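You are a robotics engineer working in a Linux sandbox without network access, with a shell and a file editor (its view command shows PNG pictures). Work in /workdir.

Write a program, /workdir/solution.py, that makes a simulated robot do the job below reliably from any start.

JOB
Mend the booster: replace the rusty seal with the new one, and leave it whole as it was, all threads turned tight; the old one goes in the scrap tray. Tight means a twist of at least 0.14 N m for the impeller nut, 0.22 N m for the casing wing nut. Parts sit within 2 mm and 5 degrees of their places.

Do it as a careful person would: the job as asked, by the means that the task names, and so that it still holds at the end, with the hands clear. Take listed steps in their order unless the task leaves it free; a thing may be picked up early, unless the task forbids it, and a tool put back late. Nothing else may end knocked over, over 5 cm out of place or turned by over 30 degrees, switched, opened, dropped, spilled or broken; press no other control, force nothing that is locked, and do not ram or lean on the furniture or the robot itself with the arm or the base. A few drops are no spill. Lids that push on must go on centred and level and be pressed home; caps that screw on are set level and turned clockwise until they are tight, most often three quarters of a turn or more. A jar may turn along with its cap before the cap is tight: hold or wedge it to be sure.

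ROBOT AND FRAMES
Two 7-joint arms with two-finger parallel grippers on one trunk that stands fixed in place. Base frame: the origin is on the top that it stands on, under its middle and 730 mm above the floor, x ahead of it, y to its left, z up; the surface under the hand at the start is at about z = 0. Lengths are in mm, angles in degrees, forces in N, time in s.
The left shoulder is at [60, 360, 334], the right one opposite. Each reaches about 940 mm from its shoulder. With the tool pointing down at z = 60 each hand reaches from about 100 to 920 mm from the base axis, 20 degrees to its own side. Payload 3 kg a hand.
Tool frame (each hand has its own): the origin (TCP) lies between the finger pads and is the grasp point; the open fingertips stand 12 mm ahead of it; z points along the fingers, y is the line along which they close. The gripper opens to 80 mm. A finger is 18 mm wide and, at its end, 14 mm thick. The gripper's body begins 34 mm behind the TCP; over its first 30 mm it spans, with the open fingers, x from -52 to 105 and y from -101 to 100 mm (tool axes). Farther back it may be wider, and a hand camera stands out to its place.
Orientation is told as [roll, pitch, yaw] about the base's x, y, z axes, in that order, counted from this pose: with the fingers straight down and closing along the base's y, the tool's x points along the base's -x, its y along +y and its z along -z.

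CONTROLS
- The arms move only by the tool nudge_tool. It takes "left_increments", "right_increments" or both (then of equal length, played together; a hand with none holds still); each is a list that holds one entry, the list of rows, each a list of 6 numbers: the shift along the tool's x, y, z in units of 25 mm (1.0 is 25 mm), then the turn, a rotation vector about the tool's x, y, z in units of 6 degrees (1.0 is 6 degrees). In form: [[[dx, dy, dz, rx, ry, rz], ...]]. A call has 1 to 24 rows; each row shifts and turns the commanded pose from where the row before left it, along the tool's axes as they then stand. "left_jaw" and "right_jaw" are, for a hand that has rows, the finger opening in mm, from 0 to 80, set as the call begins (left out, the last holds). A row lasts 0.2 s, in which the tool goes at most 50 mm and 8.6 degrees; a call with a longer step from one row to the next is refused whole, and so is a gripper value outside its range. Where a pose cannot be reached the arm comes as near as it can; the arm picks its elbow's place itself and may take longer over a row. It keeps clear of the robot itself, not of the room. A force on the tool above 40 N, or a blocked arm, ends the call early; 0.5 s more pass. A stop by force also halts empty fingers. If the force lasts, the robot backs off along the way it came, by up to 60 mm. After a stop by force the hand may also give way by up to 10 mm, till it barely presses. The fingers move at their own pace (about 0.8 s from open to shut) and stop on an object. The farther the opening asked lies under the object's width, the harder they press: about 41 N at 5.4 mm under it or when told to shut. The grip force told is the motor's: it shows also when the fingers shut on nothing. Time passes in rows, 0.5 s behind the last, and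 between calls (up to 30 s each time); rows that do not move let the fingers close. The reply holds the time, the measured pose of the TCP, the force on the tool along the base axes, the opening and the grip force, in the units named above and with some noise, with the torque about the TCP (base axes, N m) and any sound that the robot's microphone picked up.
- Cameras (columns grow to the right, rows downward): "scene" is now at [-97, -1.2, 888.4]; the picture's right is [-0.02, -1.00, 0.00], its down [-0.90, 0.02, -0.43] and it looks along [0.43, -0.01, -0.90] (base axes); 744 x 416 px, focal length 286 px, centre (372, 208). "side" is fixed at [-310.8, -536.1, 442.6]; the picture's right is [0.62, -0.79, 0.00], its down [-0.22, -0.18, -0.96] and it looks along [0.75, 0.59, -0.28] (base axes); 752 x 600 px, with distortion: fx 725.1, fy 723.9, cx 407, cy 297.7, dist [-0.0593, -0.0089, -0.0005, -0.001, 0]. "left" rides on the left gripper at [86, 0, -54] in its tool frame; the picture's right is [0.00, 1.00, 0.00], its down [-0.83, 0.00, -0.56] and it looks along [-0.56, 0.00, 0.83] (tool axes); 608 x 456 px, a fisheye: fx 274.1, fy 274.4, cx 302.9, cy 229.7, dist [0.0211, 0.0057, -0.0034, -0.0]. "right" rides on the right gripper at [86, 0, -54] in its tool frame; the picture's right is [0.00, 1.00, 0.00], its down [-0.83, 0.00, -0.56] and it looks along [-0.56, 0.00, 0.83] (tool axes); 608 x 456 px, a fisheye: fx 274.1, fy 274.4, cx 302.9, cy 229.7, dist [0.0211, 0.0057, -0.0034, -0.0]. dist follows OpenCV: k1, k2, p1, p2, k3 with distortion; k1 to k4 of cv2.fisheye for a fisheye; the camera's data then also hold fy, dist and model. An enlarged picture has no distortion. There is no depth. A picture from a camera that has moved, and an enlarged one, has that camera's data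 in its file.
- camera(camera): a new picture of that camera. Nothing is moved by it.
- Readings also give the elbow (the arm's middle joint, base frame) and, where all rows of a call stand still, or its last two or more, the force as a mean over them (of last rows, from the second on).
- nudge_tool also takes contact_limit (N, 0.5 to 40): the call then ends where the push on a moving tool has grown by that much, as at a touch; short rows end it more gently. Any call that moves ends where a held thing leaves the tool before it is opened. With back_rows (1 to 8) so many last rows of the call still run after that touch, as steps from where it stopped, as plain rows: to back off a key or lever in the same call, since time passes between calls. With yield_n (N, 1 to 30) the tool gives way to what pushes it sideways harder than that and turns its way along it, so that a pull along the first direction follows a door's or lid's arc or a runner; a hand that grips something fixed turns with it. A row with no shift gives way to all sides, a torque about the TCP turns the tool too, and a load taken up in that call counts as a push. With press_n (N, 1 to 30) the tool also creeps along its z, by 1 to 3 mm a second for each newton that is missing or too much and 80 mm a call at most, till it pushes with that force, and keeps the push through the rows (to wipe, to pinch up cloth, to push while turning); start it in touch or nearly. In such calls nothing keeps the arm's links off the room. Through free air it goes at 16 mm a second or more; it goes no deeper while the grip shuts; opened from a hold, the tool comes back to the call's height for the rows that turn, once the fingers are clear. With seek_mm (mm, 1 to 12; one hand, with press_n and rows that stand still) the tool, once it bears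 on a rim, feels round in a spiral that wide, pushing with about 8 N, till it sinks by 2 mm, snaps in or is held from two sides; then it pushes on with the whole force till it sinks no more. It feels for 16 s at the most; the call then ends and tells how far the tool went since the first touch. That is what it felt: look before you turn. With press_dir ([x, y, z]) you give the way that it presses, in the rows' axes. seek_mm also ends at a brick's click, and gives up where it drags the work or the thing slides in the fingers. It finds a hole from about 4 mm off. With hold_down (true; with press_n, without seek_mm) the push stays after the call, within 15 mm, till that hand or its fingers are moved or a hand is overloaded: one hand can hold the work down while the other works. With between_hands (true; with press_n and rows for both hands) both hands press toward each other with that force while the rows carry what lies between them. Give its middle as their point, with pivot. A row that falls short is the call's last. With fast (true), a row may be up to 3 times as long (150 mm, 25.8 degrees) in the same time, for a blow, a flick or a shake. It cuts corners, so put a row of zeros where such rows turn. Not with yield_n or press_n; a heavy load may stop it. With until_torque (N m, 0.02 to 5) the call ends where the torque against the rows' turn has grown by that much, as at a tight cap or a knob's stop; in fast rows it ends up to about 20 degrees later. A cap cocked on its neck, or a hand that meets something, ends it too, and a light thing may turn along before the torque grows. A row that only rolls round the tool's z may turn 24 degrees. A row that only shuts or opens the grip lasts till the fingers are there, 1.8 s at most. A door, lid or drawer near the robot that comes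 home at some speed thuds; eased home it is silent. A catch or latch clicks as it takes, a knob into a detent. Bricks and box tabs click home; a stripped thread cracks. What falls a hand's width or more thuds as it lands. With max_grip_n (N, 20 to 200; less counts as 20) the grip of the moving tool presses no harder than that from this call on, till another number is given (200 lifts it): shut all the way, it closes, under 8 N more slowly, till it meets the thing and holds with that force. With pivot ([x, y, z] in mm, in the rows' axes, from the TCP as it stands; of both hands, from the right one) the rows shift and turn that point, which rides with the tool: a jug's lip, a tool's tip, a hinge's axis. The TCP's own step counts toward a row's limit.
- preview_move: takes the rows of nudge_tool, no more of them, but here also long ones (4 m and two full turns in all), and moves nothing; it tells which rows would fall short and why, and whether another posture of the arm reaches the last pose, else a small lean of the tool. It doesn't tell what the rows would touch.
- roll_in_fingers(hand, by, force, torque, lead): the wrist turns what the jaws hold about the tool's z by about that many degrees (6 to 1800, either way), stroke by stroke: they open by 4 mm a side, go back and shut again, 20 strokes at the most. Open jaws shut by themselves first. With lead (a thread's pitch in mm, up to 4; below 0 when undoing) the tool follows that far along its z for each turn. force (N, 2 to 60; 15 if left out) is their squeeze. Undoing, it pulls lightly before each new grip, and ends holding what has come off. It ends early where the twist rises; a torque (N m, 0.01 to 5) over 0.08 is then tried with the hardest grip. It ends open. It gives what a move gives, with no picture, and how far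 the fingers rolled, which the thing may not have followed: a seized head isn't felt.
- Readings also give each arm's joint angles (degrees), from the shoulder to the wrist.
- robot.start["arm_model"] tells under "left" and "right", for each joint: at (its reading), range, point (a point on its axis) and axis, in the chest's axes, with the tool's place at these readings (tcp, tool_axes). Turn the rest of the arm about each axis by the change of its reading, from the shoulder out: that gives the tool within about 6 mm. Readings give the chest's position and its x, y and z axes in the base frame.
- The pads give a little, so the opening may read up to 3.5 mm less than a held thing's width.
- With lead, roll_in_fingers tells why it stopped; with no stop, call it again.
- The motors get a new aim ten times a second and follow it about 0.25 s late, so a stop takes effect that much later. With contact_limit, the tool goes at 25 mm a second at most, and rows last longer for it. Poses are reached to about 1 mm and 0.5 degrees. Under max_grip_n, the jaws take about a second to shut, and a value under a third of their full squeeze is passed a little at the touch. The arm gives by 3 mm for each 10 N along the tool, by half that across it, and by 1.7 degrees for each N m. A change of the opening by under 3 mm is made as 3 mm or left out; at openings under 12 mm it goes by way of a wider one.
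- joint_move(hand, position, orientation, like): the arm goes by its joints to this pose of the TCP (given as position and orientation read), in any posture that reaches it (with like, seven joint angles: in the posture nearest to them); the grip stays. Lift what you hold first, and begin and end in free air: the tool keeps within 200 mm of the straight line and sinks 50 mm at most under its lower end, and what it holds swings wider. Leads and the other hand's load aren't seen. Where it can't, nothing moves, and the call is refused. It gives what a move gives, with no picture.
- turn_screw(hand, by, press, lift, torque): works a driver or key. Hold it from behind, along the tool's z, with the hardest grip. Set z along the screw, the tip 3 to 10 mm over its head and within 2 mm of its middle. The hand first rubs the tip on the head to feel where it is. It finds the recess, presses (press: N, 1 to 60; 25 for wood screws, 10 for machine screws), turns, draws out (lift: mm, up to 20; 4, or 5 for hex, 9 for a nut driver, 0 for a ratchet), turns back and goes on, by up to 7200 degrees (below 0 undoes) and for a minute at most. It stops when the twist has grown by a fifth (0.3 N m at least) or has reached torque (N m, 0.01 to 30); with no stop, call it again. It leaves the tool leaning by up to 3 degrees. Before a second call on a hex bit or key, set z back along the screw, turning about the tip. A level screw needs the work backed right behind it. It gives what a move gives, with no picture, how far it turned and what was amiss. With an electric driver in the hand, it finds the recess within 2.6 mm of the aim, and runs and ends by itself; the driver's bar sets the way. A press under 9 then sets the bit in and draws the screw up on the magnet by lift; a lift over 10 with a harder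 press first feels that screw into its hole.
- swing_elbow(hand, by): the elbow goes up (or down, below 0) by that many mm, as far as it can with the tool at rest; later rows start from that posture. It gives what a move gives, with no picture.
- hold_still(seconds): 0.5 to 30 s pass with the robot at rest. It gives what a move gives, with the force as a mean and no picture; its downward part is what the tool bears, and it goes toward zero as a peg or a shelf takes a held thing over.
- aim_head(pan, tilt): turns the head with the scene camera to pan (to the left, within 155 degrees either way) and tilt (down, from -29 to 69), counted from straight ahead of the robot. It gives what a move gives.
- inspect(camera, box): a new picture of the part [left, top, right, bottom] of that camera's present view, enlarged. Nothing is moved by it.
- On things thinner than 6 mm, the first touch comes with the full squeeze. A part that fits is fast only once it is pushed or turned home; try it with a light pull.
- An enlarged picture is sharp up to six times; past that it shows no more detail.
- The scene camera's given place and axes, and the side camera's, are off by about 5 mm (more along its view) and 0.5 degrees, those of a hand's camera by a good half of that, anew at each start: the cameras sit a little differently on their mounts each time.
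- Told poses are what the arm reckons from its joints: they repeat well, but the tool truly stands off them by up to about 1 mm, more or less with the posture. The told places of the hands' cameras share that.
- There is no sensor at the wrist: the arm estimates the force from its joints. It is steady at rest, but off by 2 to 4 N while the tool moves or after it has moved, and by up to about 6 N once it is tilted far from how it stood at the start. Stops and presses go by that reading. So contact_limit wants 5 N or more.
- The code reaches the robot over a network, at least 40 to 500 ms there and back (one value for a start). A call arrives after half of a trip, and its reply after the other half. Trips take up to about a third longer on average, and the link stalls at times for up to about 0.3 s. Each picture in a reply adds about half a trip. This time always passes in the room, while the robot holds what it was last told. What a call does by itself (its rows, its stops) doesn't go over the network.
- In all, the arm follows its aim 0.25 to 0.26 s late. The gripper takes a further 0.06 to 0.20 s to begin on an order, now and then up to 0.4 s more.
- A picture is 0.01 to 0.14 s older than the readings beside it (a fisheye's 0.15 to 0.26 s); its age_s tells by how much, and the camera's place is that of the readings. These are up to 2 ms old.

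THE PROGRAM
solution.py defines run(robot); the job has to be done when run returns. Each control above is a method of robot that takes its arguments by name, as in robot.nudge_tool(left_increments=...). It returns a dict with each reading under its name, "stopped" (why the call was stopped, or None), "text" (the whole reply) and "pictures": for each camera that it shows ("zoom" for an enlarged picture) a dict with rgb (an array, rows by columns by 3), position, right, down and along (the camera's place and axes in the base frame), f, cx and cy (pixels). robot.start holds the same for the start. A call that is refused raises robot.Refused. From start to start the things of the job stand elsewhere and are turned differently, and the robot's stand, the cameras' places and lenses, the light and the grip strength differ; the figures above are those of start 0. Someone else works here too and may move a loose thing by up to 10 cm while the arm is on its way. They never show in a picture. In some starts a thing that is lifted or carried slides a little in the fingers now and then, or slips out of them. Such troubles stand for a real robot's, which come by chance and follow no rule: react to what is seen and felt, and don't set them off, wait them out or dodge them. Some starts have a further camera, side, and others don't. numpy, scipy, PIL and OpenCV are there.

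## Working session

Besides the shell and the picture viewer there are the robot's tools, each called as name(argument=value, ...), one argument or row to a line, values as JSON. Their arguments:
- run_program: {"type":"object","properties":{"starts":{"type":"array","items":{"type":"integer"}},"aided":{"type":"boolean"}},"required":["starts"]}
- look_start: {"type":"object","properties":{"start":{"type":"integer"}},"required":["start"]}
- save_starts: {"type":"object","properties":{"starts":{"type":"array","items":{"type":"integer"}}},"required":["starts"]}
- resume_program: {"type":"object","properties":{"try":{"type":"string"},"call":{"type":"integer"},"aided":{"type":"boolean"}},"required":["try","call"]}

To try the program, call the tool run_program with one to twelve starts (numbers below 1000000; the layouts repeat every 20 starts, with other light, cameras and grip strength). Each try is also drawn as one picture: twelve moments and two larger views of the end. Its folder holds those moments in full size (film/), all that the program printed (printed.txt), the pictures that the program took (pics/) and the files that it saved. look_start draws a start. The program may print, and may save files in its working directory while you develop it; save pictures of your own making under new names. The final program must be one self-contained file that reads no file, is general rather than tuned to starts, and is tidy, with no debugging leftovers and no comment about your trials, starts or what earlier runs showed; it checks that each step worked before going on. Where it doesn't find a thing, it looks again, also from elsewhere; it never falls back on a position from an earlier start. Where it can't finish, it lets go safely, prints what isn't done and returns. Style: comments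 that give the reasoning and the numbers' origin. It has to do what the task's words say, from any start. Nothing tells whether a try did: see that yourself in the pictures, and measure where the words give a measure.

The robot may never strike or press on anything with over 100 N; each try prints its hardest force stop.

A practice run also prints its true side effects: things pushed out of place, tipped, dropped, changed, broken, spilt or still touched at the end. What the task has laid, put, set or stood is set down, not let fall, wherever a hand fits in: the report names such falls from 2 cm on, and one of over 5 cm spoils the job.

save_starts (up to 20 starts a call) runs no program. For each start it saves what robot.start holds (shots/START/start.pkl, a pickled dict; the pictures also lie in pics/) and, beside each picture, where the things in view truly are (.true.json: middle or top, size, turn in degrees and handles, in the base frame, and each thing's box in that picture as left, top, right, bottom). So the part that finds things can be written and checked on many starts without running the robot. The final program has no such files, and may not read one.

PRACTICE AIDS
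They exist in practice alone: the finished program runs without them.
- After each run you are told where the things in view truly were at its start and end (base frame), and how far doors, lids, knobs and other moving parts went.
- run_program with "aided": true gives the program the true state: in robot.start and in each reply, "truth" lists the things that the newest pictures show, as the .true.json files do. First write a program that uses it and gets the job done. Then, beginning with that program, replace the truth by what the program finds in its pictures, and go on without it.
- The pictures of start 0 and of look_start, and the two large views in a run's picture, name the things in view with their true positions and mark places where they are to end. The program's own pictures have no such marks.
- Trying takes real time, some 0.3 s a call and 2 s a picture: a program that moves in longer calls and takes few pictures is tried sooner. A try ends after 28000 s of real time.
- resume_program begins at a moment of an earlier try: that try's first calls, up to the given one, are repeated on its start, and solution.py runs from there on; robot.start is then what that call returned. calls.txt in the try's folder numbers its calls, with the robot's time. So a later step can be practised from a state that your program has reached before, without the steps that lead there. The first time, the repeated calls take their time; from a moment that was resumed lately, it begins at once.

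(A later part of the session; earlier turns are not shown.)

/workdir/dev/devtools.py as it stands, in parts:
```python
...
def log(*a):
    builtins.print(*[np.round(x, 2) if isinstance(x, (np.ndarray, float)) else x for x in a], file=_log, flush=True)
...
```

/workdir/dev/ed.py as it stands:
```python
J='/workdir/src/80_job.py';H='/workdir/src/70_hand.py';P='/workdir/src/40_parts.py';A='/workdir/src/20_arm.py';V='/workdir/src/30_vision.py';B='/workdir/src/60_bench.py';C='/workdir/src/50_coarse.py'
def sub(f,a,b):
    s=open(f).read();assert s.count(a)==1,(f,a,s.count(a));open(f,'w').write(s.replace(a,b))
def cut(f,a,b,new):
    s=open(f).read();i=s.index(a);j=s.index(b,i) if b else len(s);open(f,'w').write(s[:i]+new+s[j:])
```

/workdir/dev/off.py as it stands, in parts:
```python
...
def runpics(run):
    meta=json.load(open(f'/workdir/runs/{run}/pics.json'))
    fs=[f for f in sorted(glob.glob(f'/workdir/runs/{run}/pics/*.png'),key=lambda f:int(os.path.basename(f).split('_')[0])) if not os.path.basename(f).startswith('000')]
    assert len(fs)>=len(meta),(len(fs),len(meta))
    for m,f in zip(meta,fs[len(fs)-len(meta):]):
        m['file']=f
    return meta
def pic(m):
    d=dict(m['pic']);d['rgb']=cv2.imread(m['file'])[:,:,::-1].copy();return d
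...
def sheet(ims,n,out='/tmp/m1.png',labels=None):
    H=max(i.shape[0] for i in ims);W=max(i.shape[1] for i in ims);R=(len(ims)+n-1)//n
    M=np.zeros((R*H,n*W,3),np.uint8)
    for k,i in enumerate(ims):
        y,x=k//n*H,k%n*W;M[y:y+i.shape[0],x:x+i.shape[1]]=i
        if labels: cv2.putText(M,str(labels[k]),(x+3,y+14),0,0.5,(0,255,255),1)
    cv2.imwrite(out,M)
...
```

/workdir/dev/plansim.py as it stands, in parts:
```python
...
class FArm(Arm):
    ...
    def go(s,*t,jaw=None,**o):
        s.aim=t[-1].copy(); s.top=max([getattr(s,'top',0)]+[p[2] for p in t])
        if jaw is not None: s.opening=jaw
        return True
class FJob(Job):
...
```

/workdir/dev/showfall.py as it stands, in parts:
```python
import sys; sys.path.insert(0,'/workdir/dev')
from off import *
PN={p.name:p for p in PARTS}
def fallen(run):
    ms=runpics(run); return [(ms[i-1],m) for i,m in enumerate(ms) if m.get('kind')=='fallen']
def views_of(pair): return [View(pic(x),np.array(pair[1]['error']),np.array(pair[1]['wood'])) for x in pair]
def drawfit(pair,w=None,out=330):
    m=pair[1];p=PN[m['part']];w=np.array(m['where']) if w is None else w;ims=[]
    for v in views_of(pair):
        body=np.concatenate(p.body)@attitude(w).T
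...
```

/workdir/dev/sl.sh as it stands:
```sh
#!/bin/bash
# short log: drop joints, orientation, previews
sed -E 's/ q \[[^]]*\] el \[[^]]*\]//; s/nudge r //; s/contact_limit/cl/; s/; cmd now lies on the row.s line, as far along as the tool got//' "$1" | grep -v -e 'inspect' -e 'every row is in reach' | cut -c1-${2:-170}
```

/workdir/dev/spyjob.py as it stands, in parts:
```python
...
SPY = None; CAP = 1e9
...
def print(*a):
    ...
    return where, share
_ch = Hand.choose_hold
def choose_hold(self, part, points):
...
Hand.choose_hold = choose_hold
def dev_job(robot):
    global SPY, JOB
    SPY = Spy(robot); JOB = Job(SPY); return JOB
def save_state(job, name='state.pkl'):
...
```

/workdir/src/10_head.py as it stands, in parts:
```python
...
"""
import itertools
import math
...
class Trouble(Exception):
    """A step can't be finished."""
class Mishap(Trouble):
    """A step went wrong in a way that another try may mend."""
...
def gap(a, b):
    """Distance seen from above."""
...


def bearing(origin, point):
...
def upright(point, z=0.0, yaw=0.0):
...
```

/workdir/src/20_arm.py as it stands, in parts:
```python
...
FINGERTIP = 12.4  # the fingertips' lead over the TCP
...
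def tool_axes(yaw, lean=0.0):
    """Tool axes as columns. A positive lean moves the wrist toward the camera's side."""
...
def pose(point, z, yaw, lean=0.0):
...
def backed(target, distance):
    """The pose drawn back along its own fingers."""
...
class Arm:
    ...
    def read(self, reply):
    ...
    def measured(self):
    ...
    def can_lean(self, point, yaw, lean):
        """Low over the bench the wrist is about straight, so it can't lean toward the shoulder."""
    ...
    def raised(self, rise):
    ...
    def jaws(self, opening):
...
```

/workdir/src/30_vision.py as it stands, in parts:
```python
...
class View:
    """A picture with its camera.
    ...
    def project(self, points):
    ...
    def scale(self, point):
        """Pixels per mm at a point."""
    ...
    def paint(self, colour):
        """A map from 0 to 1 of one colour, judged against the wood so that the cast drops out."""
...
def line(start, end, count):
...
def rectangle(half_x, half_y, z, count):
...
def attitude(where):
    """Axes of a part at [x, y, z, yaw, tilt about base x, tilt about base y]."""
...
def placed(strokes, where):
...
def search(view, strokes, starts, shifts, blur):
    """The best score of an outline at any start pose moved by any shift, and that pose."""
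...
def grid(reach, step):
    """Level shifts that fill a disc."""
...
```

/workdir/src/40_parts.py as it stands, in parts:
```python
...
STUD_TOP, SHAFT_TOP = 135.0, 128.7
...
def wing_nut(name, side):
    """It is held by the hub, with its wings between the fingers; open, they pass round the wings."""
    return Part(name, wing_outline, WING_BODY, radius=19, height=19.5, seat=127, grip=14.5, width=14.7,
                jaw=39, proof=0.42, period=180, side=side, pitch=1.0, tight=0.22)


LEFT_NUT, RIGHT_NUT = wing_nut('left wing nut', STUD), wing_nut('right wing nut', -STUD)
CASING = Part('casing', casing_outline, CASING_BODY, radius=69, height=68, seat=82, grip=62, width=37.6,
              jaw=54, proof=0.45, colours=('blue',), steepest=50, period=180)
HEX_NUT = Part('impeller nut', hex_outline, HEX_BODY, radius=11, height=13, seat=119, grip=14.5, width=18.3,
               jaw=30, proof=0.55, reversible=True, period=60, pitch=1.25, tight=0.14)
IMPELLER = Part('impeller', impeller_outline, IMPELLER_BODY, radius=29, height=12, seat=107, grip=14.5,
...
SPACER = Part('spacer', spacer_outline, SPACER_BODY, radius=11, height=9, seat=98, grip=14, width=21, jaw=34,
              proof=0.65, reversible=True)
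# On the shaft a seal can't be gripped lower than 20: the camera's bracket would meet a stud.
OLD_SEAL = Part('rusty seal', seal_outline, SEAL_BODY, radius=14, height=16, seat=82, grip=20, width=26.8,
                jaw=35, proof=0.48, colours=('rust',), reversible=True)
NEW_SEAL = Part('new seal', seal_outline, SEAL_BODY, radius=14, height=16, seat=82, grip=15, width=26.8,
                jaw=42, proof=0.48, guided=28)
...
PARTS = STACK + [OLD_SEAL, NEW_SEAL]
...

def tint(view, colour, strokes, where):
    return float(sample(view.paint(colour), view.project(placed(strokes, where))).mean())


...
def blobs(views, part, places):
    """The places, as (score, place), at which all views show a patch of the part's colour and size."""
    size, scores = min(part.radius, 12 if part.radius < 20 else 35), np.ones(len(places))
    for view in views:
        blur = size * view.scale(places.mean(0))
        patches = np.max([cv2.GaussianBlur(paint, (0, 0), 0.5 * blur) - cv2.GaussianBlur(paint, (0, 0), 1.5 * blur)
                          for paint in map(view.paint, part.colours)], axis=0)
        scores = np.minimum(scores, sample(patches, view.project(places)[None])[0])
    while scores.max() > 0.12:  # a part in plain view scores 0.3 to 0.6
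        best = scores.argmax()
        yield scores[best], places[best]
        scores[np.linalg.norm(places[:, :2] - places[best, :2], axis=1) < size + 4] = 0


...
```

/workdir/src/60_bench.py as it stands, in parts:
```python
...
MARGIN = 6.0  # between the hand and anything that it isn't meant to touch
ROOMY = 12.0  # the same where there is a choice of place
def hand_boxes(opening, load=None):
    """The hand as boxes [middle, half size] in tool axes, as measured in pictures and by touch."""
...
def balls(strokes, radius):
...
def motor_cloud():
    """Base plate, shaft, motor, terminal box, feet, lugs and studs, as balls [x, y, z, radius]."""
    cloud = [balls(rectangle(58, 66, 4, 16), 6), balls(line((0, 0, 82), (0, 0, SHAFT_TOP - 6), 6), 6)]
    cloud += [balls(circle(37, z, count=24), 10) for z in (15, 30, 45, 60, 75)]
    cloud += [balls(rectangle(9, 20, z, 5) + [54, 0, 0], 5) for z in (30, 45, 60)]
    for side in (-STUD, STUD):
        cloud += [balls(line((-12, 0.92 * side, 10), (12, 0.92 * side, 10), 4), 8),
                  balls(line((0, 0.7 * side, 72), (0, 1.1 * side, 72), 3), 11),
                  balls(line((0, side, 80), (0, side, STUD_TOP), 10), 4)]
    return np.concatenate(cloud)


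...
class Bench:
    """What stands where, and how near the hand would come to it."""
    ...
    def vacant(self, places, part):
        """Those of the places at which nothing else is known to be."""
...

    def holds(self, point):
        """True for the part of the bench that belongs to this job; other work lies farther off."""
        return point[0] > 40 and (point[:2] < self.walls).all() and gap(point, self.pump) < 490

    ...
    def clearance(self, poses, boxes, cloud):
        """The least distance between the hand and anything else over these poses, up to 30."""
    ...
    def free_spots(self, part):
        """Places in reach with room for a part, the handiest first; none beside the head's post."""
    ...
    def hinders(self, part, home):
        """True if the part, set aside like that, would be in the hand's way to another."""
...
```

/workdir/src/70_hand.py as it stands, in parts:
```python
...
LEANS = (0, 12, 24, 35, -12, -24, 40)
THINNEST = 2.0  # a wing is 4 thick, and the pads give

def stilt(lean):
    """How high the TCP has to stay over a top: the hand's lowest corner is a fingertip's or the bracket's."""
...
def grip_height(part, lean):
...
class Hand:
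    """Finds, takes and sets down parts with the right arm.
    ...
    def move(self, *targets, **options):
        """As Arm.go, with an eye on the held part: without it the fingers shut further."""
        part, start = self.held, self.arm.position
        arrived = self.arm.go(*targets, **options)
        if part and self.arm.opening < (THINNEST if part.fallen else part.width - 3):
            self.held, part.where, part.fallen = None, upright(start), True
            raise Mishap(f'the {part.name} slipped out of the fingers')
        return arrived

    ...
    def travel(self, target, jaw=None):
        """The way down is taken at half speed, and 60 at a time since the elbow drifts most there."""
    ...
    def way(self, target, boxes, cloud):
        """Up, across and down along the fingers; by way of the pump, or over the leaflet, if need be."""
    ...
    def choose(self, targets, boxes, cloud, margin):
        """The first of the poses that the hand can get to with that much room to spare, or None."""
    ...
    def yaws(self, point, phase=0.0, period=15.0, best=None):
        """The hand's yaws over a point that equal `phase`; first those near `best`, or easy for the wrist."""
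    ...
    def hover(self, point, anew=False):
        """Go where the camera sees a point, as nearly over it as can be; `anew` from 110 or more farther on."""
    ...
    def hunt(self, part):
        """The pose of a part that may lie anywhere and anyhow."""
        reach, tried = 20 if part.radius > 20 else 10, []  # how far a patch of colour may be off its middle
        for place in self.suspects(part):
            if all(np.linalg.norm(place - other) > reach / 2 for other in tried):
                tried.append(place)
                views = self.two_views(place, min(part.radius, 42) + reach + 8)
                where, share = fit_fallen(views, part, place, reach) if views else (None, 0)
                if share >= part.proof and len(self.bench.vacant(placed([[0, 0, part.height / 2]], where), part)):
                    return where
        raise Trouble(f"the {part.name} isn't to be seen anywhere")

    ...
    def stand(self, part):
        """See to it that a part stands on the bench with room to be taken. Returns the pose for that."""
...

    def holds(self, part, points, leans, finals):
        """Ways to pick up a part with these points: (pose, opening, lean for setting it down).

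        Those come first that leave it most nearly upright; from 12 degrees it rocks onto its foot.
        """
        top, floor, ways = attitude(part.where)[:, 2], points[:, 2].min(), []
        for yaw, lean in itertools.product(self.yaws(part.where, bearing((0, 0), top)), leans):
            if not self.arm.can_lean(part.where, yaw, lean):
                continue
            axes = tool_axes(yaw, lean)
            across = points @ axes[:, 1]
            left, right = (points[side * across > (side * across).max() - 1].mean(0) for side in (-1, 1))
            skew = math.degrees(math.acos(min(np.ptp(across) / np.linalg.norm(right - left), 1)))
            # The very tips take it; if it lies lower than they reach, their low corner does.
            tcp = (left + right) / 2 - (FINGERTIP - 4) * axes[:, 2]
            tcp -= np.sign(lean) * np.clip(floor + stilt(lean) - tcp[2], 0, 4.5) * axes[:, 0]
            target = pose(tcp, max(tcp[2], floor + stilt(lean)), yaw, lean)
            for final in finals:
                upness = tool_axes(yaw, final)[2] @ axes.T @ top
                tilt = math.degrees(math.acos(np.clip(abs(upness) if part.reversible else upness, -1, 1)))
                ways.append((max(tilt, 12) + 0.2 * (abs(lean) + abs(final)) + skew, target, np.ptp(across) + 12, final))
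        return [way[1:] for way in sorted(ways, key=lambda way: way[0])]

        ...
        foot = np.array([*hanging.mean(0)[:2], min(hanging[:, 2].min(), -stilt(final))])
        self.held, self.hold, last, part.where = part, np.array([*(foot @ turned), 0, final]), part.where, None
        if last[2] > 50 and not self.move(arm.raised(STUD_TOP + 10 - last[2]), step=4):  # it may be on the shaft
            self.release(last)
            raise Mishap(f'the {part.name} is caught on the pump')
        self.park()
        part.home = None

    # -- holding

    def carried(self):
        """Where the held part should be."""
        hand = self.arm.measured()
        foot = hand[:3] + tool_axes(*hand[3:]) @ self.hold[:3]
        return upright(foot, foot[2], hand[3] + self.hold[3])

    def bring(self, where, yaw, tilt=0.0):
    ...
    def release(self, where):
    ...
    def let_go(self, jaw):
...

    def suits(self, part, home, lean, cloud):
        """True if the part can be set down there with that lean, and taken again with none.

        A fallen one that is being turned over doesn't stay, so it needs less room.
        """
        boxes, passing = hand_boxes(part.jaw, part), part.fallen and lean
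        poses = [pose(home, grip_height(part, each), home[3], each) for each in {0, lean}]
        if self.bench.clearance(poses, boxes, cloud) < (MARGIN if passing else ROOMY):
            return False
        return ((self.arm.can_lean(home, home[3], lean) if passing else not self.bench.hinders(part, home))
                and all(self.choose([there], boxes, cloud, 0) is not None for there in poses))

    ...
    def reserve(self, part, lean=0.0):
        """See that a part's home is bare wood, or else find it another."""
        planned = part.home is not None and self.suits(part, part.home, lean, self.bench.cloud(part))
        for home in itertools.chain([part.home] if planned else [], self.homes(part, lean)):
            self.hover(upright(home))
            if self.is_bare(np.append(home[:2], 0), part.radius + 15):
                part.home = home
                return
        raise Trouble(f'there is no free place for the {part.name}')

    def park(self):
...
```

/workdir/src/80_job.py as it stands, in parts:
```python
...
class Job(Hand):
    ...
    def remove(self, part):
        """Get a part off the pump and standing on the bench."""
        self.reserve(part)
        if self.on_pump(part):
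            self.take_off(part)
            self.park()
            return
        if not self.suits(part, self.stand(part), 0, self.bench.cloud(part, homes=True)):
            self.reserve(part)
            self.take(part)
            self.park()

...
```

```bash
cd /workdir; cat > dev/fstat.py <<'E'
import sys; sys.path.insert(0,'/workdir/dev')
from showfall import *
TN = {'left wing nut': 'casing wing nut', 'right wing nut': 'casing wing nut', 'casing': 'blue booster casing', 'impeller nut': 'impeller nut',
      'impeller': 'closed pump impeller', 'spacer': 'white seal spacer', 'rusty seal': 'rusty seal', 'new seal': 'new seal'}
def allfits(pat):
    out=[]
    for d in sorted(glob.glob('/workdir/runs/'+pat)):
        run=os.path.basename(d)
        for i,pair in enumerate(fallen(run)):
            m=pair[1];p=PN[m['part']];g=np.array(m['guess'][:3])
            ts=[t for x in pair for t in (x['truth'] or []) if t['name']==TN[p.name]]
            t=min(ts,key=lambda t:np.linalg.norm(t['centre']-g)) if ts else None
            near=t is not None and np.linalg.norm(t['centre']-g)<(35 if p.radius>20 else 15)
            out.append(dict(run=run,i=i,pair=pair,part=p,guess=g,t=t,near=near,share=m['share'],where=np.array(m['where'])))
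    return out
if __name__=='__main__':
    fs=allfits(sys.argv[1]);F={}
    for f in fs:
        p=f['part'];w=f['where']
        if f['near']: print(f['run'][-3:],f['i'],p.name[:12],'%.2f'%f['share'],'tilt %d/%d'%(np.hypot(*w[4:]),f['t']['tilt']),'err',(w[:3]+attitude(w)[:,2]*p.height/2-f['t']['centre']).round(),'g',(f['guess']-f['t']['centre']).round())
        else: F.setdefault(p.name,[]).append((round(float(f['share']),2),f['run'][-3:],f['i']))
    for k,v in F.items(): print(k,len(v),sorted(v)[::-1][:5])
E
python3 dev/fstat.py '040*'
```

```text
360 0 rusty seal 0.91 tilt 12/13 err [-0.  0. -0.] g [-1. -1.  2.]
360 1 rusty seal 0.87 tilt 12/13 err [-1.  0. -0.] g [-1. -7.  4.]
361 0 casing 0.55 tilt 32/33 err [10.  1.  6.] g [16.  2. -3.]
361 2 casing 0.23 tilt 23/33 err [ 8.  7. -6.] g [ -8.  -1. -31.]
362 2 impeller nut 0.91 tilt 2/180 err [-0. -0.  1.] g [-0. -2.  3.]
362 3 impeller nut 0.84 tilt 1/180 err [-1.  0. -1.] g [-0.  1.  3.]
362 5 casing 0.68 tilt 0/0 err [-2. 11. -0.] g [7. 4. 0.]
362 7 right wing n 0.67 tilt 117/117 err [-1. -1.  2.] g [ 3. -8.  4.]
362 9 right wing n 0.64 tilt 85/90 err [-1.  0.  1.] g [3. 3. 2.]
362 11 right wing n 0.71 tilt 120/117 err [-0.  1.  1.] g [7. 7. 4.]
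362 12 right wing n 0.69 tilt 117/117 err [-1. -1.  1.] g [-6.  9.  4.]
362 13 right wing n 0.70 tilt 120/117 err [-0. -1.  0.] g [  6. -11.   4.]
362 15 right wing n 0.66 tilt 118/117 err [-1.  1.  1.] g [-3.  2.  4.]
365 0 casing 0.61 tilt 11/11 err [12. -1.  2.] g [18. -2.  1.]
365 1 casing 0.25 tilt 6/11 err [ 9.  0. -3.] g [ -3.  -2. -32.]
368 0 rusty seal 0.90 tilt 19/19 err [-0. -0. -0.] g [ 0. -1.  1.]
368 1 rusty seal 0.90 tilt 20/19 err [-0. -0. -1.] g [ 0. -7.  3.]
368 3 rusty seal 0.89 tilt 19/19 err [ 0. -0. -0.] g [-9.  8.  3.]
369 0 impeller 0.38 tilt 16/71 err [ -6. -16. -17.] g [ -5. -14.  12.]
369 1 impeller 0.40 tilt 70/71 err [ 2. -0.  1.] g [10. -5.  9.]
371 1 impeller nut 0.86 tilt 1/0 err [0. 0. 1.] g [-0. -2.  3.]
373 0 rusty seal 0.90 tilt 9/9 err [ 1. -0. -1.] g [ 2. -2. -1.]
373 1 rusty seal 0.88 tilt 9/9 err [ 0. -1.  0.] g [-7. -2.  6.]
373 4 rusty seal 0.53 tilt 20/9 err [ 1. -1.  1.] g [  5. -14.   1.]
376 4 impeller nut 0.71 tilt 88/90 err [1. 1. 0.] g [-0. -0.  0.]
376 5 impeller nut 0.86 tilt 1/180 err [-0.  1.  1.] g [ 4. -5.  3.]
376 6 new seal 0.89 tilt 3/0 err [2. 0. 0.] g [ 5. -8.  2.]
376 7 impeller 0.66 tilt 3/0 err [ 0. -0.  2.] g [-0.  5.  4.]
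376 9 casing 0.79 tilt 0/0 err [ 2. 12.  1.] g [ 2. -1.  0.]
376 10 casing 0.79 tilt 0/0 err [ 1. 11.  1.] g [-0. 14.  0.]
379 1 impeller nut 0.83 tilt 89/90 err [ 0. -0. -1.] g [-1.  2.  0.]
379 2 impeller nut 0.77 tilt 0/180 err [ 1.  1. -0.] g [-3.  5.  3.]
379 5 right wing n 0.25 tilt 53/90 err [ 7.  1. -5.] g [12. -9.  2.]
379 6 right wing n 0.64 tilt 90/90 err [ 0. -0. -2.] g [-3.  4.  2.]
379 7 right wing n 0.61 tilt 0/0 err [ 1. -0. -1.] g [-1. -1.  0.]
379 9 left wing nu 0.64 tilt 115/117 err [ 0.  0. -1.] g [ 2. -1.  4.]
379 10 left wing nu 0.64 tilt 119/117 err [ 0. -0. -0.] g [12.  2.  4.]
379 11 left wing nu 0.57 tilt 117/117 err [ 1.  1. -1.] g [13. -1.  4.]
379 12 left wing nu 0.56 tilt 117/117 err [ 1.  1. -1.] g [14.  3.  4.]
379 13 left wing nu 0.52 tilt 117/117 err [ 1.  1. -0.] g [13. -2.  4.]
379 14 left wing nu 0.59 tilt 118/117 err [ 0.  0. -1.] g [12.  2.  4.]
379 15 left wing nu 0.55 tilt 116/117 err [ 1.  1. -0.] g [13. -2.  4.]
rusty seal 14 [(0.7, '373', 2), (0.39, '360', 2), (0.33, '373', 5), (0.31, '373', 3), (0.28, '373', 8)]
casing 20 [(0.24, '365', 8), (0.22, '365', 2), (0.19, '376', 8), (0.19, '365', 11), (0.18, '365', 13)]
impeller nut 8 [(0.56, '362', 1), (0.5, '376', 3), (0.44, '376', 0), (0.42, '376', 2), (0.41, '371', 0)]
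right wing nut 24 [(0.63, '379', 4), (0.42, '362', 10), (0.38, '363', 8), (0.38, '362', 14), (0.36, '363', 14)]
left wing nut 22 [(0.35, '366', 7), (0.33, '366', 2), (0.31, '366', 11), (0.3, '366', 6), (0.29, '366', 0)]
```

```bash
cd /workdir; grep -e 'FIT fallen' runs/040_start366/log.txt | head -4 | cut -c1-200;  grep -B3 -e 'slipped' runs/040_start366/log.txt | cut -c1-100; cat > /tmp/a.py <<'E'
import sys; sys.path.insert(0,'/workdir/dev')
from showfall import *
ims=[];lab=[]
for run,c in (('040_start363',[351,-105,6]),('040_start366',[352,-336,6])):
    ms=runpics(run);f=[m for m in ms if m.get('kind')=='fallen'][0];c=np.array(c,float);k=0
    for i,m in enumerate(ms):
        if m['n']>f['n'] and 'kind' not in m and 'kind' not in ms[min(i+1,len(ms)-1)]:
            v=View(pic(m),np.array(f['error']),np.array(f['wood']));p=v.project(c)
            if (p>40).all() and (p<v.rgb.shape[0]-40).all() and k<2:
                k+=1;print(run,m['n'],p,v.scale(c),[(round(float(s),2),pl) for s,pl in blobs([v],LEFT_NUT,c+[0,0,4]+grid(15,2.5))])
                x,y=p.astype(int);cr=lambda a:cv2.resize(a[y-40:y+40,x-40:x+40],(250,250))
                ims+=[cr(v.rgb[:,:,::-1].astype(np.uint8)),cr(np.dstack([v.paint('grey')*255]*3).astype(np.uint8))]
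fs=fallen('040_start362');ims+=drawfit(fs[1],out=250);ims+=drawfit(fallen('040_start376')[3],out=250)
sheet(ims,4)
E
python3 /tmp/a.py
```

```text
FIT fallen left wing nut [305.4   -4.64 123.94  47.96 -49.04  -1.75] share 0.29 guess [  0.3  -2.9 -16.1  48.  -49.   -1.7] true [ 305. -118.  127.  -90.    0.    0.]
FIT fallen left wing nut [292.59  -6.64  14.35 155.48   9.5  101.21] share 0.23 guess [-12.8 -10.    4.3 155.5   9.5 101.2] true [ 305. -118.  127.  -90.    0.    0.]
FIT fallen left wing nut [247.23  12.42   5.    91.68  81.33   6.83] share 0.33 guess [-8.2 14.  -5.  91.7 81.3  6.8] true [ 305. -118.  127.  -90.    0.    0.]
FIT fallen left wing nut [296.65  10.79  19.5   76.25  81.15   0.31] share 0.19 guess [ 8.8 12.4  9.5 76.2 81.2  0.3] true [ 305. -118.  127.  -90.    0.    0.]
  #82 t154 nudge r 2  [305.4, -1.6, 164.8] [0.0, -0.1, -169.6] F [-0.3, 0.2, -0.3] Mz -0.14 op 14.4 
  #83 preview every row is in reach
  #84 t159 nudge r 24  [381.6, -379.9, 182.7] [0.5, 0.0, 45.3] F [0.4, 2.6, -0.7] Mz 0.01 op 0.0 g 2
PRINT Trying again: the left wing nut slipped out of the fingers.
040_start363 173 [120.38 293.59] 1.9163417380751528 [(0.3, array([ 348.5, -110. ,   10. ]))]
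040_start363 178 [257.39 500.84] 1.4794367677447064 [(0.3, array([ 346. , -107.5,   10. ]))]
040_start366 387 [436.36 288.19] 1.8744455712571468 [(0.47, array([ 354.5, -338.5,   10. ])), (0.21, array([ 352., -321.,   10.]))]
040_start366 452 [533.66 240.92] 2.0421362381628536 [(0.42, array([ 357., -336.,   10.])), (0.27, array([ 347. , -348.5,   10. ]))]
```

View /tmp/m1.png

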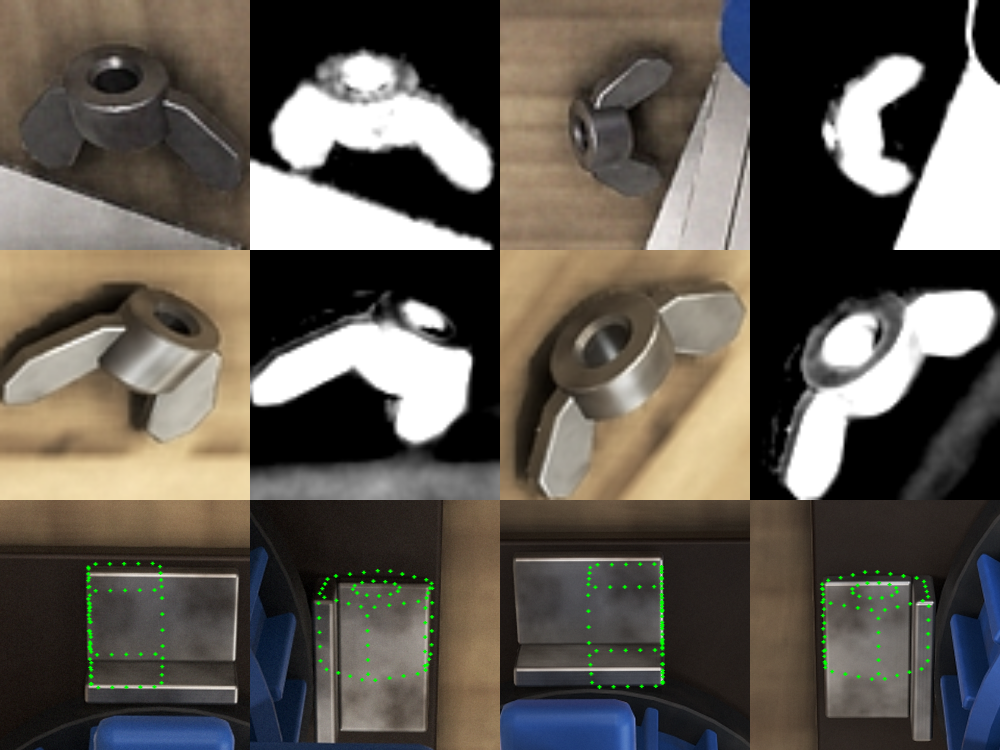

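```bash
cd /workdir; grep -e '#84 ' runs/040_start366/log.txt | cut -c150-400; grep -e 'FIT fallen' runs/040_start363/log.txt | sed -E 's/guess.*//' | cut -c26-100 | head -12;  grep -n -B4 -A1 -i -e 'force on the tool above' -e 'above 40' -e 'exceed' runs/040_start362/log.txt | grep -v preview | sed -E 's/ q \[[^]]*\] el \[[^]]*\]//' | cut -c1-230 | head; bash dev/sl.sh runs/040_start362/log.txt 200 | grep -v -e TOUCH -e swing -e preview| grep -E 'g [0-9.]+ +[0-9]+:' | head
```

```text
80, 647]  21: the held thing left the tool; cmd is now the measured one heard: thud
 [256.28 -70.33 122.23 143.22 -10.29 -28.04] share 0.33 
 [240.87 -70.27  13.91 149.89  -0.29  90.06] share 0.34 
 [314.83 -62.75 149.6    2.2  101.48  63.97] share 0.26 
 [320.42 -44.43 113.    36.15  -9.85 113.94] share 0.28 
 [ 257.78  -78.13    2.98 -169.23  -81.15    1.67] share 0.26 
 [ 48.78 -20.7   16.55 104.22 -27.36 -72.13] share 0.16 
 [241.94  50.54  16.81 144.04  -1.51 101.72] share 0.33 
 [341.64 -81.63  24.12  88.44   3.85 114.15] share 0.22 
 [241.75  54.89  13.59 169.76   3.2  103.26] share 0.38 
 [302.32  65.66  28.74 171.89  76.43  -5.81] share 0.20 
 [273.39  37.06  -5.    81.04 -18.1  -81.49] share 0.29 
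 [  65.86 -276.56   -5.8   116.98   23.08  -36.89] share 0.33 
  #939 t1288 1 jaw=0.0 [418.3, -286.3, 22.5] [0.0, -0.1, 42.1] F [-0.7, -2.5, 2.9] Mz -0.21 op 12.4 g 30.1  1: the force on the tool passed its limit at 62 N (the readings are from after the stop); cm
```

```bash
cd /workdir; python3 - <<'E'
import re
L=open('/workdir/runs/040_start362/log.txt').read().split('\n')
on=False
for l in L:
    if l.startswith('FIT fallen right wing') and float(re.search(r'share (\S+)',l).group(1))>.42: print(re.sub(r'guess \[.*?\]','',l)[25:170])
    if l.startswith('HOLD right'): print(l); on=True
    if on and ('contact_limit' in l or re.search(r'r 1 jaw',l)): print(re.sub(r' q \[.*?\] el \[.*?\]| Mz \S+|nudge r |contact_limit','',l)[:135])
E
```

```text
 [ 412.53 -271.43   12.24   38.47  -91.2   -73.89] share 0.67  true [ 408. -264.   -5.   39.  117.    0.]
HOLD right wing nut [ 404.45 -261.76   15.69  -65.99   24.  ] 48.32 -55
  #869 t1195 16 =8 [403.7, -261.7, 16.3] [-0.3, -24.0, -66.0] F [-1.5, -1.3, 1.2] op 48.1 g 0.1  
  #870 t1196 1 jaw=0.0 [403.6, -261.7, 16.3] [-0.3, -24.0, -66.0] F [-1.4, -1.4, 1.1] op 0.0 g 22.9  
  #871 t1198 1 jaw=48.3246071612258 [403.6, -261.7, 16.2] [-0.3, -24.0, -66.0] F [-1.5, -1.4, 1.2] op 48.1 g 0.0  
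 [ 428.15 -277.4     8.29  118.68   57.15  -63.16] share 0.64  true [ 422. -284.   -4.  131.   90.    0.]
HOLD right wing nut [ 417.32 -287.22   17.53   42.14    0.  ] 48.4 -55
  #938 t1287 16 =8 [417.9, -286.5, 18.5] [0.2, 0.0, 42.2] F [-1.3, -0.6, 0.6] op 48.1 g 0.2  
  #939 t1288 1 jaw=0.0 [418.3, -286.3, 22.5] [0.0, -0.1, 42.1] F [-0.7, -2.5, 2.9] op 12.4 g 30.1  1: the force on the tool passed its 
  #950 t1302 7 =8 [365.2, -246.5, 28.8] [0.4, 55.1, -49.8] F [-0.5, -1.5, -0.1] op 12.2 g 29.6  
  #951 t1305 10 =6 [365.7, -246.3, 20.8] [0.4, 55.1, -49.8] F [-1.8, -0.8, 1.0] op 12.2 g 29.9  10: TOUCH; cmd now lies on the row's li
  #952 t1306 1 jaw=39.0 [365.6, -246.3, 20.7] [0.4, 55.1, -49.8] F [-1.8, -0.8, 0.6] op 39.2 g 0.1  
HOLD right wing nut [ 359.78 -259.34   26.83   99.16   40.  ] 46.13 -55
  #995 t1355 16 =8 [360.2, -259.4, 27.4] [0.1, -39.7, 99.2] F [-0.3, 0.1, 0.2] op 46.2 g 0.0  
  #996 t1356 1 jaw=0.0 [360.6, -260.3, 28.5] [0.0, -39.6, 99.3] F [0.4, -1.5, 4.2] op 0.0 g 22.5  
  #997 t1358 1 jaw=46.12878104285147 [359.4, -259.9, 27.6] [0.4, -39.7, 98.9] F [0.2, -1.5, 0.0] op 45.7 g 0.0  
 [ 361.42 -248.86   11.55  153.98  107.32  -54.29] share 0.71  true [ 358. -257.   -5.  -26.  117.    0.]
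HOLD right wing nut [ 355.82 -259.92   13.1    63.17    0.  ] 48.82 -55
  #1038 t1402 16 =8 [355.7, -259.6, 13.7] [-0.2, -0.1, 63.5] F [-1.4, 0.9, 1.2] op 48.7 g 0.0  
  #1039 t1403 1 jaw=0.0 [355.7, -259.5, 13.8] [-0.2, -0.1, 63.6] F [-1.4, 1.0, 1.4] op 35.5 g 30.1  
  #1049 t1417 7 =8 [404.7, -253.6, 27.0] [-0.3, 55.0, 120.1] F [-2.5, -1.5, 1.6] op 35.4 g 29.5  
  #1050 t1420 10 =6 [405.3, -254.3, 17.9] [-0.3, 55.2, 120.1] F [0.2, -2.9, 5.2] op 35.5 g 30.4  
  #1051 t1421 1 jaw=43.5 [405.3, -254.2, 17.8] [-0.3, 55.0, 120.1] F [-0.6, -0.3, 1.2] op 43.4 g 0.1  
 [ 406.49 -258.32   11.75   38.2    98.56   64.55] share 0.69  true [ 412. -265.   -5.   32.  117.    0.]
HOLD right wing nut [ 413.31 -269.08   13.51  138.22    0.  ] 48.04 -55
  #1096 t1465 15 =8 [412.9, -268.9, 14.1] [-0.1, -0.1, 138.2] F [-0.7, 0.4, 1.1] op 48.5 g 0.1  
  #1097 t1466 1 jaw=0.0 [412.9, -268.9, 14.2] [-0.2, -0.1, 138.2] F [-0.8, 0.4, 1.2] op 34.9 g 30.2  
  #1110 t1485 7 =8 [362.4, -239.6, 26.8] [0.3, 55.0, -49.8] F [-1.2, 0.2, -0.2] op 34.9 g 30.4  
  #1111 t1488 10 =6 [361.8, -239.1, 18.0] [0.3, 54.9, -49.8] F [0.4, -0.1, 0.1] op 34.8 g 30.9  10: TOUCH; cmd now lies on the row's li
  #1112 t1489 1 jaw=42.8 [361.9, -239.0, 19.1] [0.3, 54.9, -49.7] F [-0.1, -0.4, -0.8] op 42.8 g 0.1  
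 [ 355.32 -236.75   11.3    18.68 -114.68  -36.55] share 0.70  true [ 353. -228.   -5. -161.  117.    0.]
HOLD right wing nut [ 351.91 -225.24   14.7   -57.32   12.  ] 48.31 -55
  #1159 t1548 15 =8 [352.0, -225.3, 13.9] [0.0, -11.9, -57.5] F [-0.8, 0.4, 0.1] op 47.8 g 0.1  
  #1160 t1550 1 jaw=0.0 [352.2, -225.3, 13.9] [0.0, -11.9, -57.5] F [-0.8, 0.4, 0.2] op 35.0 g 30.2  
  #1173 t1570 7 =8 [401.9, -253.2, 26.7] [0.0, 55.0, 119.8] F [-1.8, -1.1, -0.3] op 35.0 g 30.2  
  #1174 t1572 10 =6 [401.7, -253.4, 18.1] [0.1, 54.9, 119.9] F [-3.4, -0.3, 1.3] op 35.0 g 29.6  10: TOUCH; cmd now lies on the row's l
  #1175 t1573 1 jaw=43.0 [401.7, -253.5, 18.0] [0.1, 54.9, 119.8] F [-3.4, -0.5, 1.3] op 43.1 g 0.1  
 [ 408.3  -261.08   11.61    7.18  115.82   23.84] share 0.66  true [ 411. -270.   -5.   13.  117.    0.]
HOLD right wing nut [ 410.95 -275.66   26.83   86.63   40.  ] 48.08 -55
  #1243 t1655 16 =8 [411.0, -275.7, 27.0] [-0.3, -39.8, 86.6] F [0.2, -1.4, 0.4] op 48.1 g 0.0  
  #1244 t1656 1 jaw=0.0 [411.0, -275.8, 27.0] [-0.3, -39.8, 86.6] F [0.2, -1.4, 0.4] op 0.0 g 24.0  
  #1245 t1657 1 jaw=48.082496980433916 [411.0, -275.8, 26.9] [-0.3, -39.8, 86.6] F [0.1, -1.4, 0.3] op 48.2 g 0.0  
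```

```bash
cd /workdir; python3 - <<'E'
import sys; sys.path.insert(0,'dev')
from ed import *
sub(A,"<= 125","<= 140")
sub(H,"part, start = self.held, self.arm.position\n        arrived = self.arm.go(*targets, **options)","part, arrived = self.held, self.arm.go(*targets, **options)")
sub(H,"None, upright(start), True","None, upright(self.arm.position), True")
sub(H,"""                if share >= part.proof and len(self.bench.vacant(placed([[0, 0, part.height / 2]], where), part)):
""","""                if share >= part.proof and not self.bench.explains(part, where):
""")
sub(B,"    def holds(self, point):",'''    def explains(self, part, where):
        """True if what looks like the part there is its twin, or something known that lies on the bench."""
        if where[2] < 50:
            return not len(self.vacant(placed([[0, 0, part.height / 2]], where), part))
        return any(np.linalg.norm(other.where[:3] - where[:3]) < 10 for other in PARTS
                   if other.body is part.body and other is not part and other.where is not None)

    def holds(self, point):''')
sub(B,"balls(line((-12, 0.92 * side, 10), (12, 0.92 * side, 10), 4), 8)","balls(rectangle(11, 5, 10, 3) + [0, 0.97 * side, 0], 8)")
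cut(P,"        blur = size * view.scale","        scores = np.minimum","""        span, patches = size * view.scale(places.mean(0)), 0
        disc = cv2.getStructuringElement(cv2.MORPH_ELLIPSE, (round(3.4 * span),) * 2)  # too big for the part
        for colour in part.colours:
            small = cv2.morphologyEx(view.paint(colour), cv2.MORPH_TOPHAT, disc)
            inner, outer = (cv2.GaussianBlur(small, (0, 0), share * span) for share in (0.5, 1.5))
            patches = np.maximum(patches, inner - outer)
""")
cut(H,"    def holds(self, part","    # -- holding",'''    def pinch(self, part, yaw, lean):
        """A grip on a part as it lies: the pose, the part's width in it, and how poor it is, in degrees."""
        axes = tool_axes(yaw, lean)
        core, whole = (points @ axes for points in corners(part))
        floor = (whole @ axes[2]).min()
        flanks = [core[side * core[:, 1] > (side * core[:, 1]).max() - 1.5] for side in (-1, 1)]
        left, right = (flank.mean(0) for flank in flanks)
        skew = math.degrees(math.acos((right - left)[1] / np.linalg.norm(right - left)))
        # The tips' edges are round, so they go 7 past the flanks; if the bench stops them, their low corner does.
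        tcp = (left + right) / 2 - [0, 0, FINGERTIP - 7]
        tcp[0] -= np.sign(lean) * np.clip(floor + stilt(lean) - tcp @ axes[2], 0, 4.5)
        # They stay off the wings, on which they would ride up and wedge the nut against the bench.
        wings = whole[(np.abs(whole[:, 0] - tcp[0]) < 9) & (np.abs(whole[:, 1] - tcp[1]) > np.ptp(core[:, 1]) / 2 + 1)]
        tcp[2] = min(tcp[2] - max(floor + stilt(lean) - tcp @ axes[2], 0) / -axes[2, 2],
                     wings[:, 2].min(initial=np.inf) - FINGERTIP)
        bite = min(np.minimum(tcp[2] + FINGERTIP - z, 9 - np.abs(x - tcp[0])).max() for x, _, z in map(np.transpose, flanks))
        return np.array([*axes @ tcp, yaw, lean]), np.ptp(core[:, 1]), skew + np.interp(bite, (-1, 0, 5), (99, 15, 0))

    def rescues(self, part):
        """Ways to pick up a part: (pose, width, leans needed where it is set down). The best come first.

        From 12 degrees any part rocks gently onto its foot. From over 42 it may fall back, so then
        there must be room to take it again with the opposite lean.
        """
        top, ways = attitude(part.where)[:, 2], []
        for yaw, lean in itertools.product(self.yaws(part.where, bearing((0, 0), top), 10), SLANTS):
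            target, width, flaw = self.pinch(part, yaw, lean)
            for final in SLANTS + (-55,) if flaw < 45 and self.arm.can_lean(target, yaw, lean) else ():
                upness = tool_axes(yaw, final)[2] @ tool_axes(yaw, lean).T @ top
                tilt = math.degrees(math.acos(np.clip(abs(upness) if part.reversible else upness, -1, 1)))
                leans = (final,) if tilt < 42 else (final, 30 if final <= 0 else -30)
                ways.append((max(tilt, 12) + 0.2 * (abs(lean) + abs(final)) + flaw, target, width, leans))
        return [way[1:] for way in sorted(ways, key=lambda way: way[0])]

    def choose_rescue(self, part):
        """At a pinch the fingers may brush low things, which are loose or flat; the touch stops them."""
        cloud, ways = self.bench.cloud(part), self.rescues(part)
        slim = cloud - np.outer(cloud[:, 2] + cloud[:, 3] < 30, [0, 0, 0, 3])
        has_place = functools.cache(lambda leans: next(self.homes(part, *leans), None) is not None)
        for slack, near, margin in ((12, cloud, MARGIN), (8, cloud, 0), (6, slim, -2.5)):
            has_room = functools.cache(lambda target, jaw: self.choose([np.array(target)], hand_boxes(jaw), near, margin) is not None)
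            for target, width, leans in ways:
                if has_room(tuple(target), width + slack) and has_place(leans):
                    return target, width + slack, leans
        raise Trouble(f'the hand has no room to take the {part.name}')

    def salvage(self, part):
        """Pick up a part however it lies, and set it down in the open, turned toward upright."""
        arm = self.arm
        part.fallen, part.home = True, None
        target, jaw, leans = self.choose_rescue(part)
        self.reserve(part, *leans)
        self.travel(backed(target, 45), jaw=jaw)
        if not arm.go(target, step=3, contact_limit=8):
            arm.go(backed(arm.aim, 1))
        if arm.position[2] < target[2] + 8:
            arm.jaws(0)
        if not THINNEST < arm.opening < jaw - 4:
            self.bench.barred.append(target)
            self.let_go(jaw)
            return
        hand, turned, last = arm.measured(), tool_axes(0, leans[0]), part.where
        hanging = (np.vstack([corners(part)[1], last[:3]]) - hand[:3]) @ tool_axes(*hand[3:]) @ turned.T
        foot = np.array([*hanging.mean(0)[:2], min(hanging[:, 2].min(), -stilt(leans[0]))])
        self.held, self.hold, part.where = part, np.array([*(foot @ turned), 0, leans[0]]), None
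        if last[2] > 50 and not self.move(arm.raised(STUD_TOP + 10 - last[2]), step=4):  # it may be on the shaft
            self.release(last)
            raise Mishap(f'the {part.name} is caught on the pump')
        self.park()
        part.home = None

''')
sub(H,"THINNEST =","SLANTS = (0, 15, 30, 35, -15, -30, -45)  # leans for what has fallen\nTHINNEST =")
sub('/workdir/src/10_head.py',"import itertools","import functools\nimport itertools")
sub(P,"def tint(view",'''def corners(part):
    """Points of a part as it lies: those of the piece that is gripped, and all of them."""
    core, whole = (placed(np.concatenate(pieces)[:, 0], part.where) for pieces in (part.body[:1], part.body))
    floor = whole[:, 2].min()
    error = [0, 0, floor if floor < 5.5 else 0]  # on the bench, heights are seen up to 3 too high
    return core - error, whole - error


def tint(view''')
cut(H,"    def suits(self","            self.hover(upright(home))",'''    def suits(self, part, home, cloud, *leans):
        """True if there is room for the hand at that home, upright and with these leans.

        A fallen part that is being turned over doesn't stay, so it needs less room.
        """
        boxes, passing = hand_boxes(part.jaw, part), part.fallen and any(leans)
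        poses = [pose(home, grip_height(part, lean), home[3], lean) for lean in {0, *leans}]
        if passing and not all(self.arm.can_lean(home, home[3], lean) for lean in leans):
            return False
        return (self.bench.clearance(poses, boxes, cloud) >= (MARGIN if passing else ROOMY)
                and (passing or not self.bench.hinders(part, home))
                and all(self.choose([there], boxes, cloud, 0) is not None for there in poses))

    def homes(self, part, *leans):
        """Poses for setting a part aside, at places 40 or more apart."""
        cloud, found = self.bench.cloud(part, homes=True), []
        for spot in self.bench.free_spots(part):
            for yaw in self.yaws(spot, period=10)[:24]:
                home = pose(spot, part.grip, yaw)
                if all(gap(home, other) >= 40 for other in found) and self.suits(part, home, cloud, *leans):
                    found.append(home)
                    yield home

    def reserve(self, part, *leans):
        """See that a part's home is bare wood, or else find it another."""
        planned = part.home is not None and self.suits(part, part.home, self.bench.cloud(part), *leans)
        for home in itertools.chain([part.home] if planned else [], self.homes(part, *leans)):
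''')
sub(J,"self.suits(part, self.stand(part), 0, self.bench.cloud(part, homes=True))","self.suits(part, self.stand(part), self.bench.cloud(part, homes=True))")
s=open(P).read().replace("proof=0.55","proof=0.6").replace("proof=0.42","proof=0.45").replace("jaw=54, proof=0.45","jaw=54, proof=0.4").replace("proof=0.48","proof=0.52");open(P,'w').write(s)
cut('/workdir/dev/spyjob.py',"_ch = Hand.choose_hold","def dev_job",'''_ch = Hand.choose_rescue
def choose_rescue(self, part):
    save_state(self, 'state_hold_%d.pkl' % SPY.n)
    r = _ch(self, part); log('HOLD', part.name, *r); builtins.print('salvage', part.name, 'tilt %.0f lean %.0f' % (np.hypot(*part.where[4:]), r[0][4]), r[2], SPY.n); return r
Hand.choose_rescue = choose_rescue
''')
E
cat > dev/rescuesim.py <<'E'
import sys,pickle; sys.path.insert(0,'/workdir/dev')
import plansim
from plansim import *
def load(f):
    s=pickle.load(open(f,'rb'));b=Bench(np.array([60,-360.]))
    b.pump,b.tray,b.leaflet,b.walls=s['pump'],s['tray'],s['leaflet'],s['walls']
    for p,(w,h),l in zip(PARTS,s['parts'],s['lost']): p.where,p.home,p.fallen=w,h,l
    NEW_SEAL.pickup=s['pickup'];plansim.JOB=job=FJob(b);job.arm.aim=s['aim'].copy();return job
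if __name__=='__main__':
    for f in sys.argv[1:]:
        job=load(f);part=[p for p in PARTS if p.fallen and (p.home is None)][0];t=time.time()
        try: r=job.choose_rescue(part); r=(r[0],round(r[1]),r[2],'flaw %.0f'%job.pinch(part,*r[0][3:])[2])
        except Trouble as e: r=[e]
        print(f[14:17],f[-8:-4],part.name[:10],'tilt %.0f'%np.hypot(*part.where[4:]),*r,'%.0fs'%(time.time()-t))
E
python3 dev/rescuesim.py runs/040*/state_hold* runs/039*/state_hold_5*
```

```text
362 1009 right wing tilt 120 [ 360.94 -256.12   20.22  103.17   35.  ] 29 (-55, 30) flaw 13 1s
362 1062 right wing tilt 118 [ 408.51 -264.82   22.93   93.22   15.  ] 30 (-55, 30) flaw 10 1s
362 1126 right wing tilt 120 [ 353.2  -230.16   23.6   -72.32   15.  ] 28 (-55, 30) flaw 7 1s
362 1205 right wing tilt 118 [ 409.12 -268.65   24.85   91.63   15.  ] 29 (-55, 30) flaw 16 1s
362 _582 impeller n tilt 0 [ 216.31 -114.13   15.01  -10.    -15.  ] 34 (-15,) flaw 1 0s
362 _831 right wing tilt 117 [ 404.42 -261.45   22.67  129.01  -45.  ] 28 (35,) flaw 12 0s
362 _904 right wing tilt 85 [ 425.2  -280.11   21.43    2.14    0.  ] 29 (-55, 30) flaw 19 1s
362 _965 right wing tilt 139 [ 364.02 -260.43   28.8    94.16   35.  ] 30 (-55, 30) flaw 14 1s
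371 _302 impeller n tilt 0 the hand has no room to take the impeller nut 0s
376 _359 impeller n tilt 89 [256.45 292.    15.01 144.4   15.  ] 35 (-55,) flaw 6 3s
379 1042 left wing  tilt 116 [ 462.42 -307.2    23.92    4.22    0.  ] 28 (-55, 30) flaw 9 1s
379 1092 left wing  tilt 119 [ 413.21 -256.25   23.65   11.85    0.  ] 28 (-55, 30) flaw 5 0s
379 1156 left wing  tilt 117 [ 424.76 -207.97   23.64  -20.72   15.  ] 29 (-55, 30) flaw 13 0s
379 1212 left wing  tilt 117 [ 412.26 -256.69   23.35    7.12    0.  ] 28 (-55, 30) flaw 8 0s
379 1279 left wing  tilt 117 [ 424.34 -206.83   24.79  -20.89   15.  ] 29 (-55, 30) flaw 15 0s
379 1327 left wing  tilt 119 [ 413.58 -256.04   23.68    7.1     0.  ] 28 (-55, 30) flaw 8 1s
379 1393 left wing  tilt 116 [ 424.85 -207.16   24.44  -19.58   15.  ] 29 (-55, 30) flaw 13 0s
379 _533 impeller n tilt 89 [ 528.61 -263.74   15.01  199.13   15.  ] 36 (-55,) flaw 1 2s
379 _754 right wing tilt 179 [ 357.35 -401.77   19.8    81.9    35.  ] 28 (-55, 30) flaw 0 0s
379 _827 right wing tilt 90 [ 346.55 -390.29   24.81  140.62   30.  ] 28 (-55,) flaw 15 0s
346 d_50 rusty seal tilt 90 [ 434.99 -156.22   19.24   16.58  -15.  ] 42 (35,) flaw 11 1s
346 _531 right wing tilt 0 the hand has no room to take the right wing nut 0s
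346 _576 left wing  tilt 90 [ 445.38 -415.03   24.72  -64.63  -15.  ] 28 (-55, 30) flaw 27 1s
```

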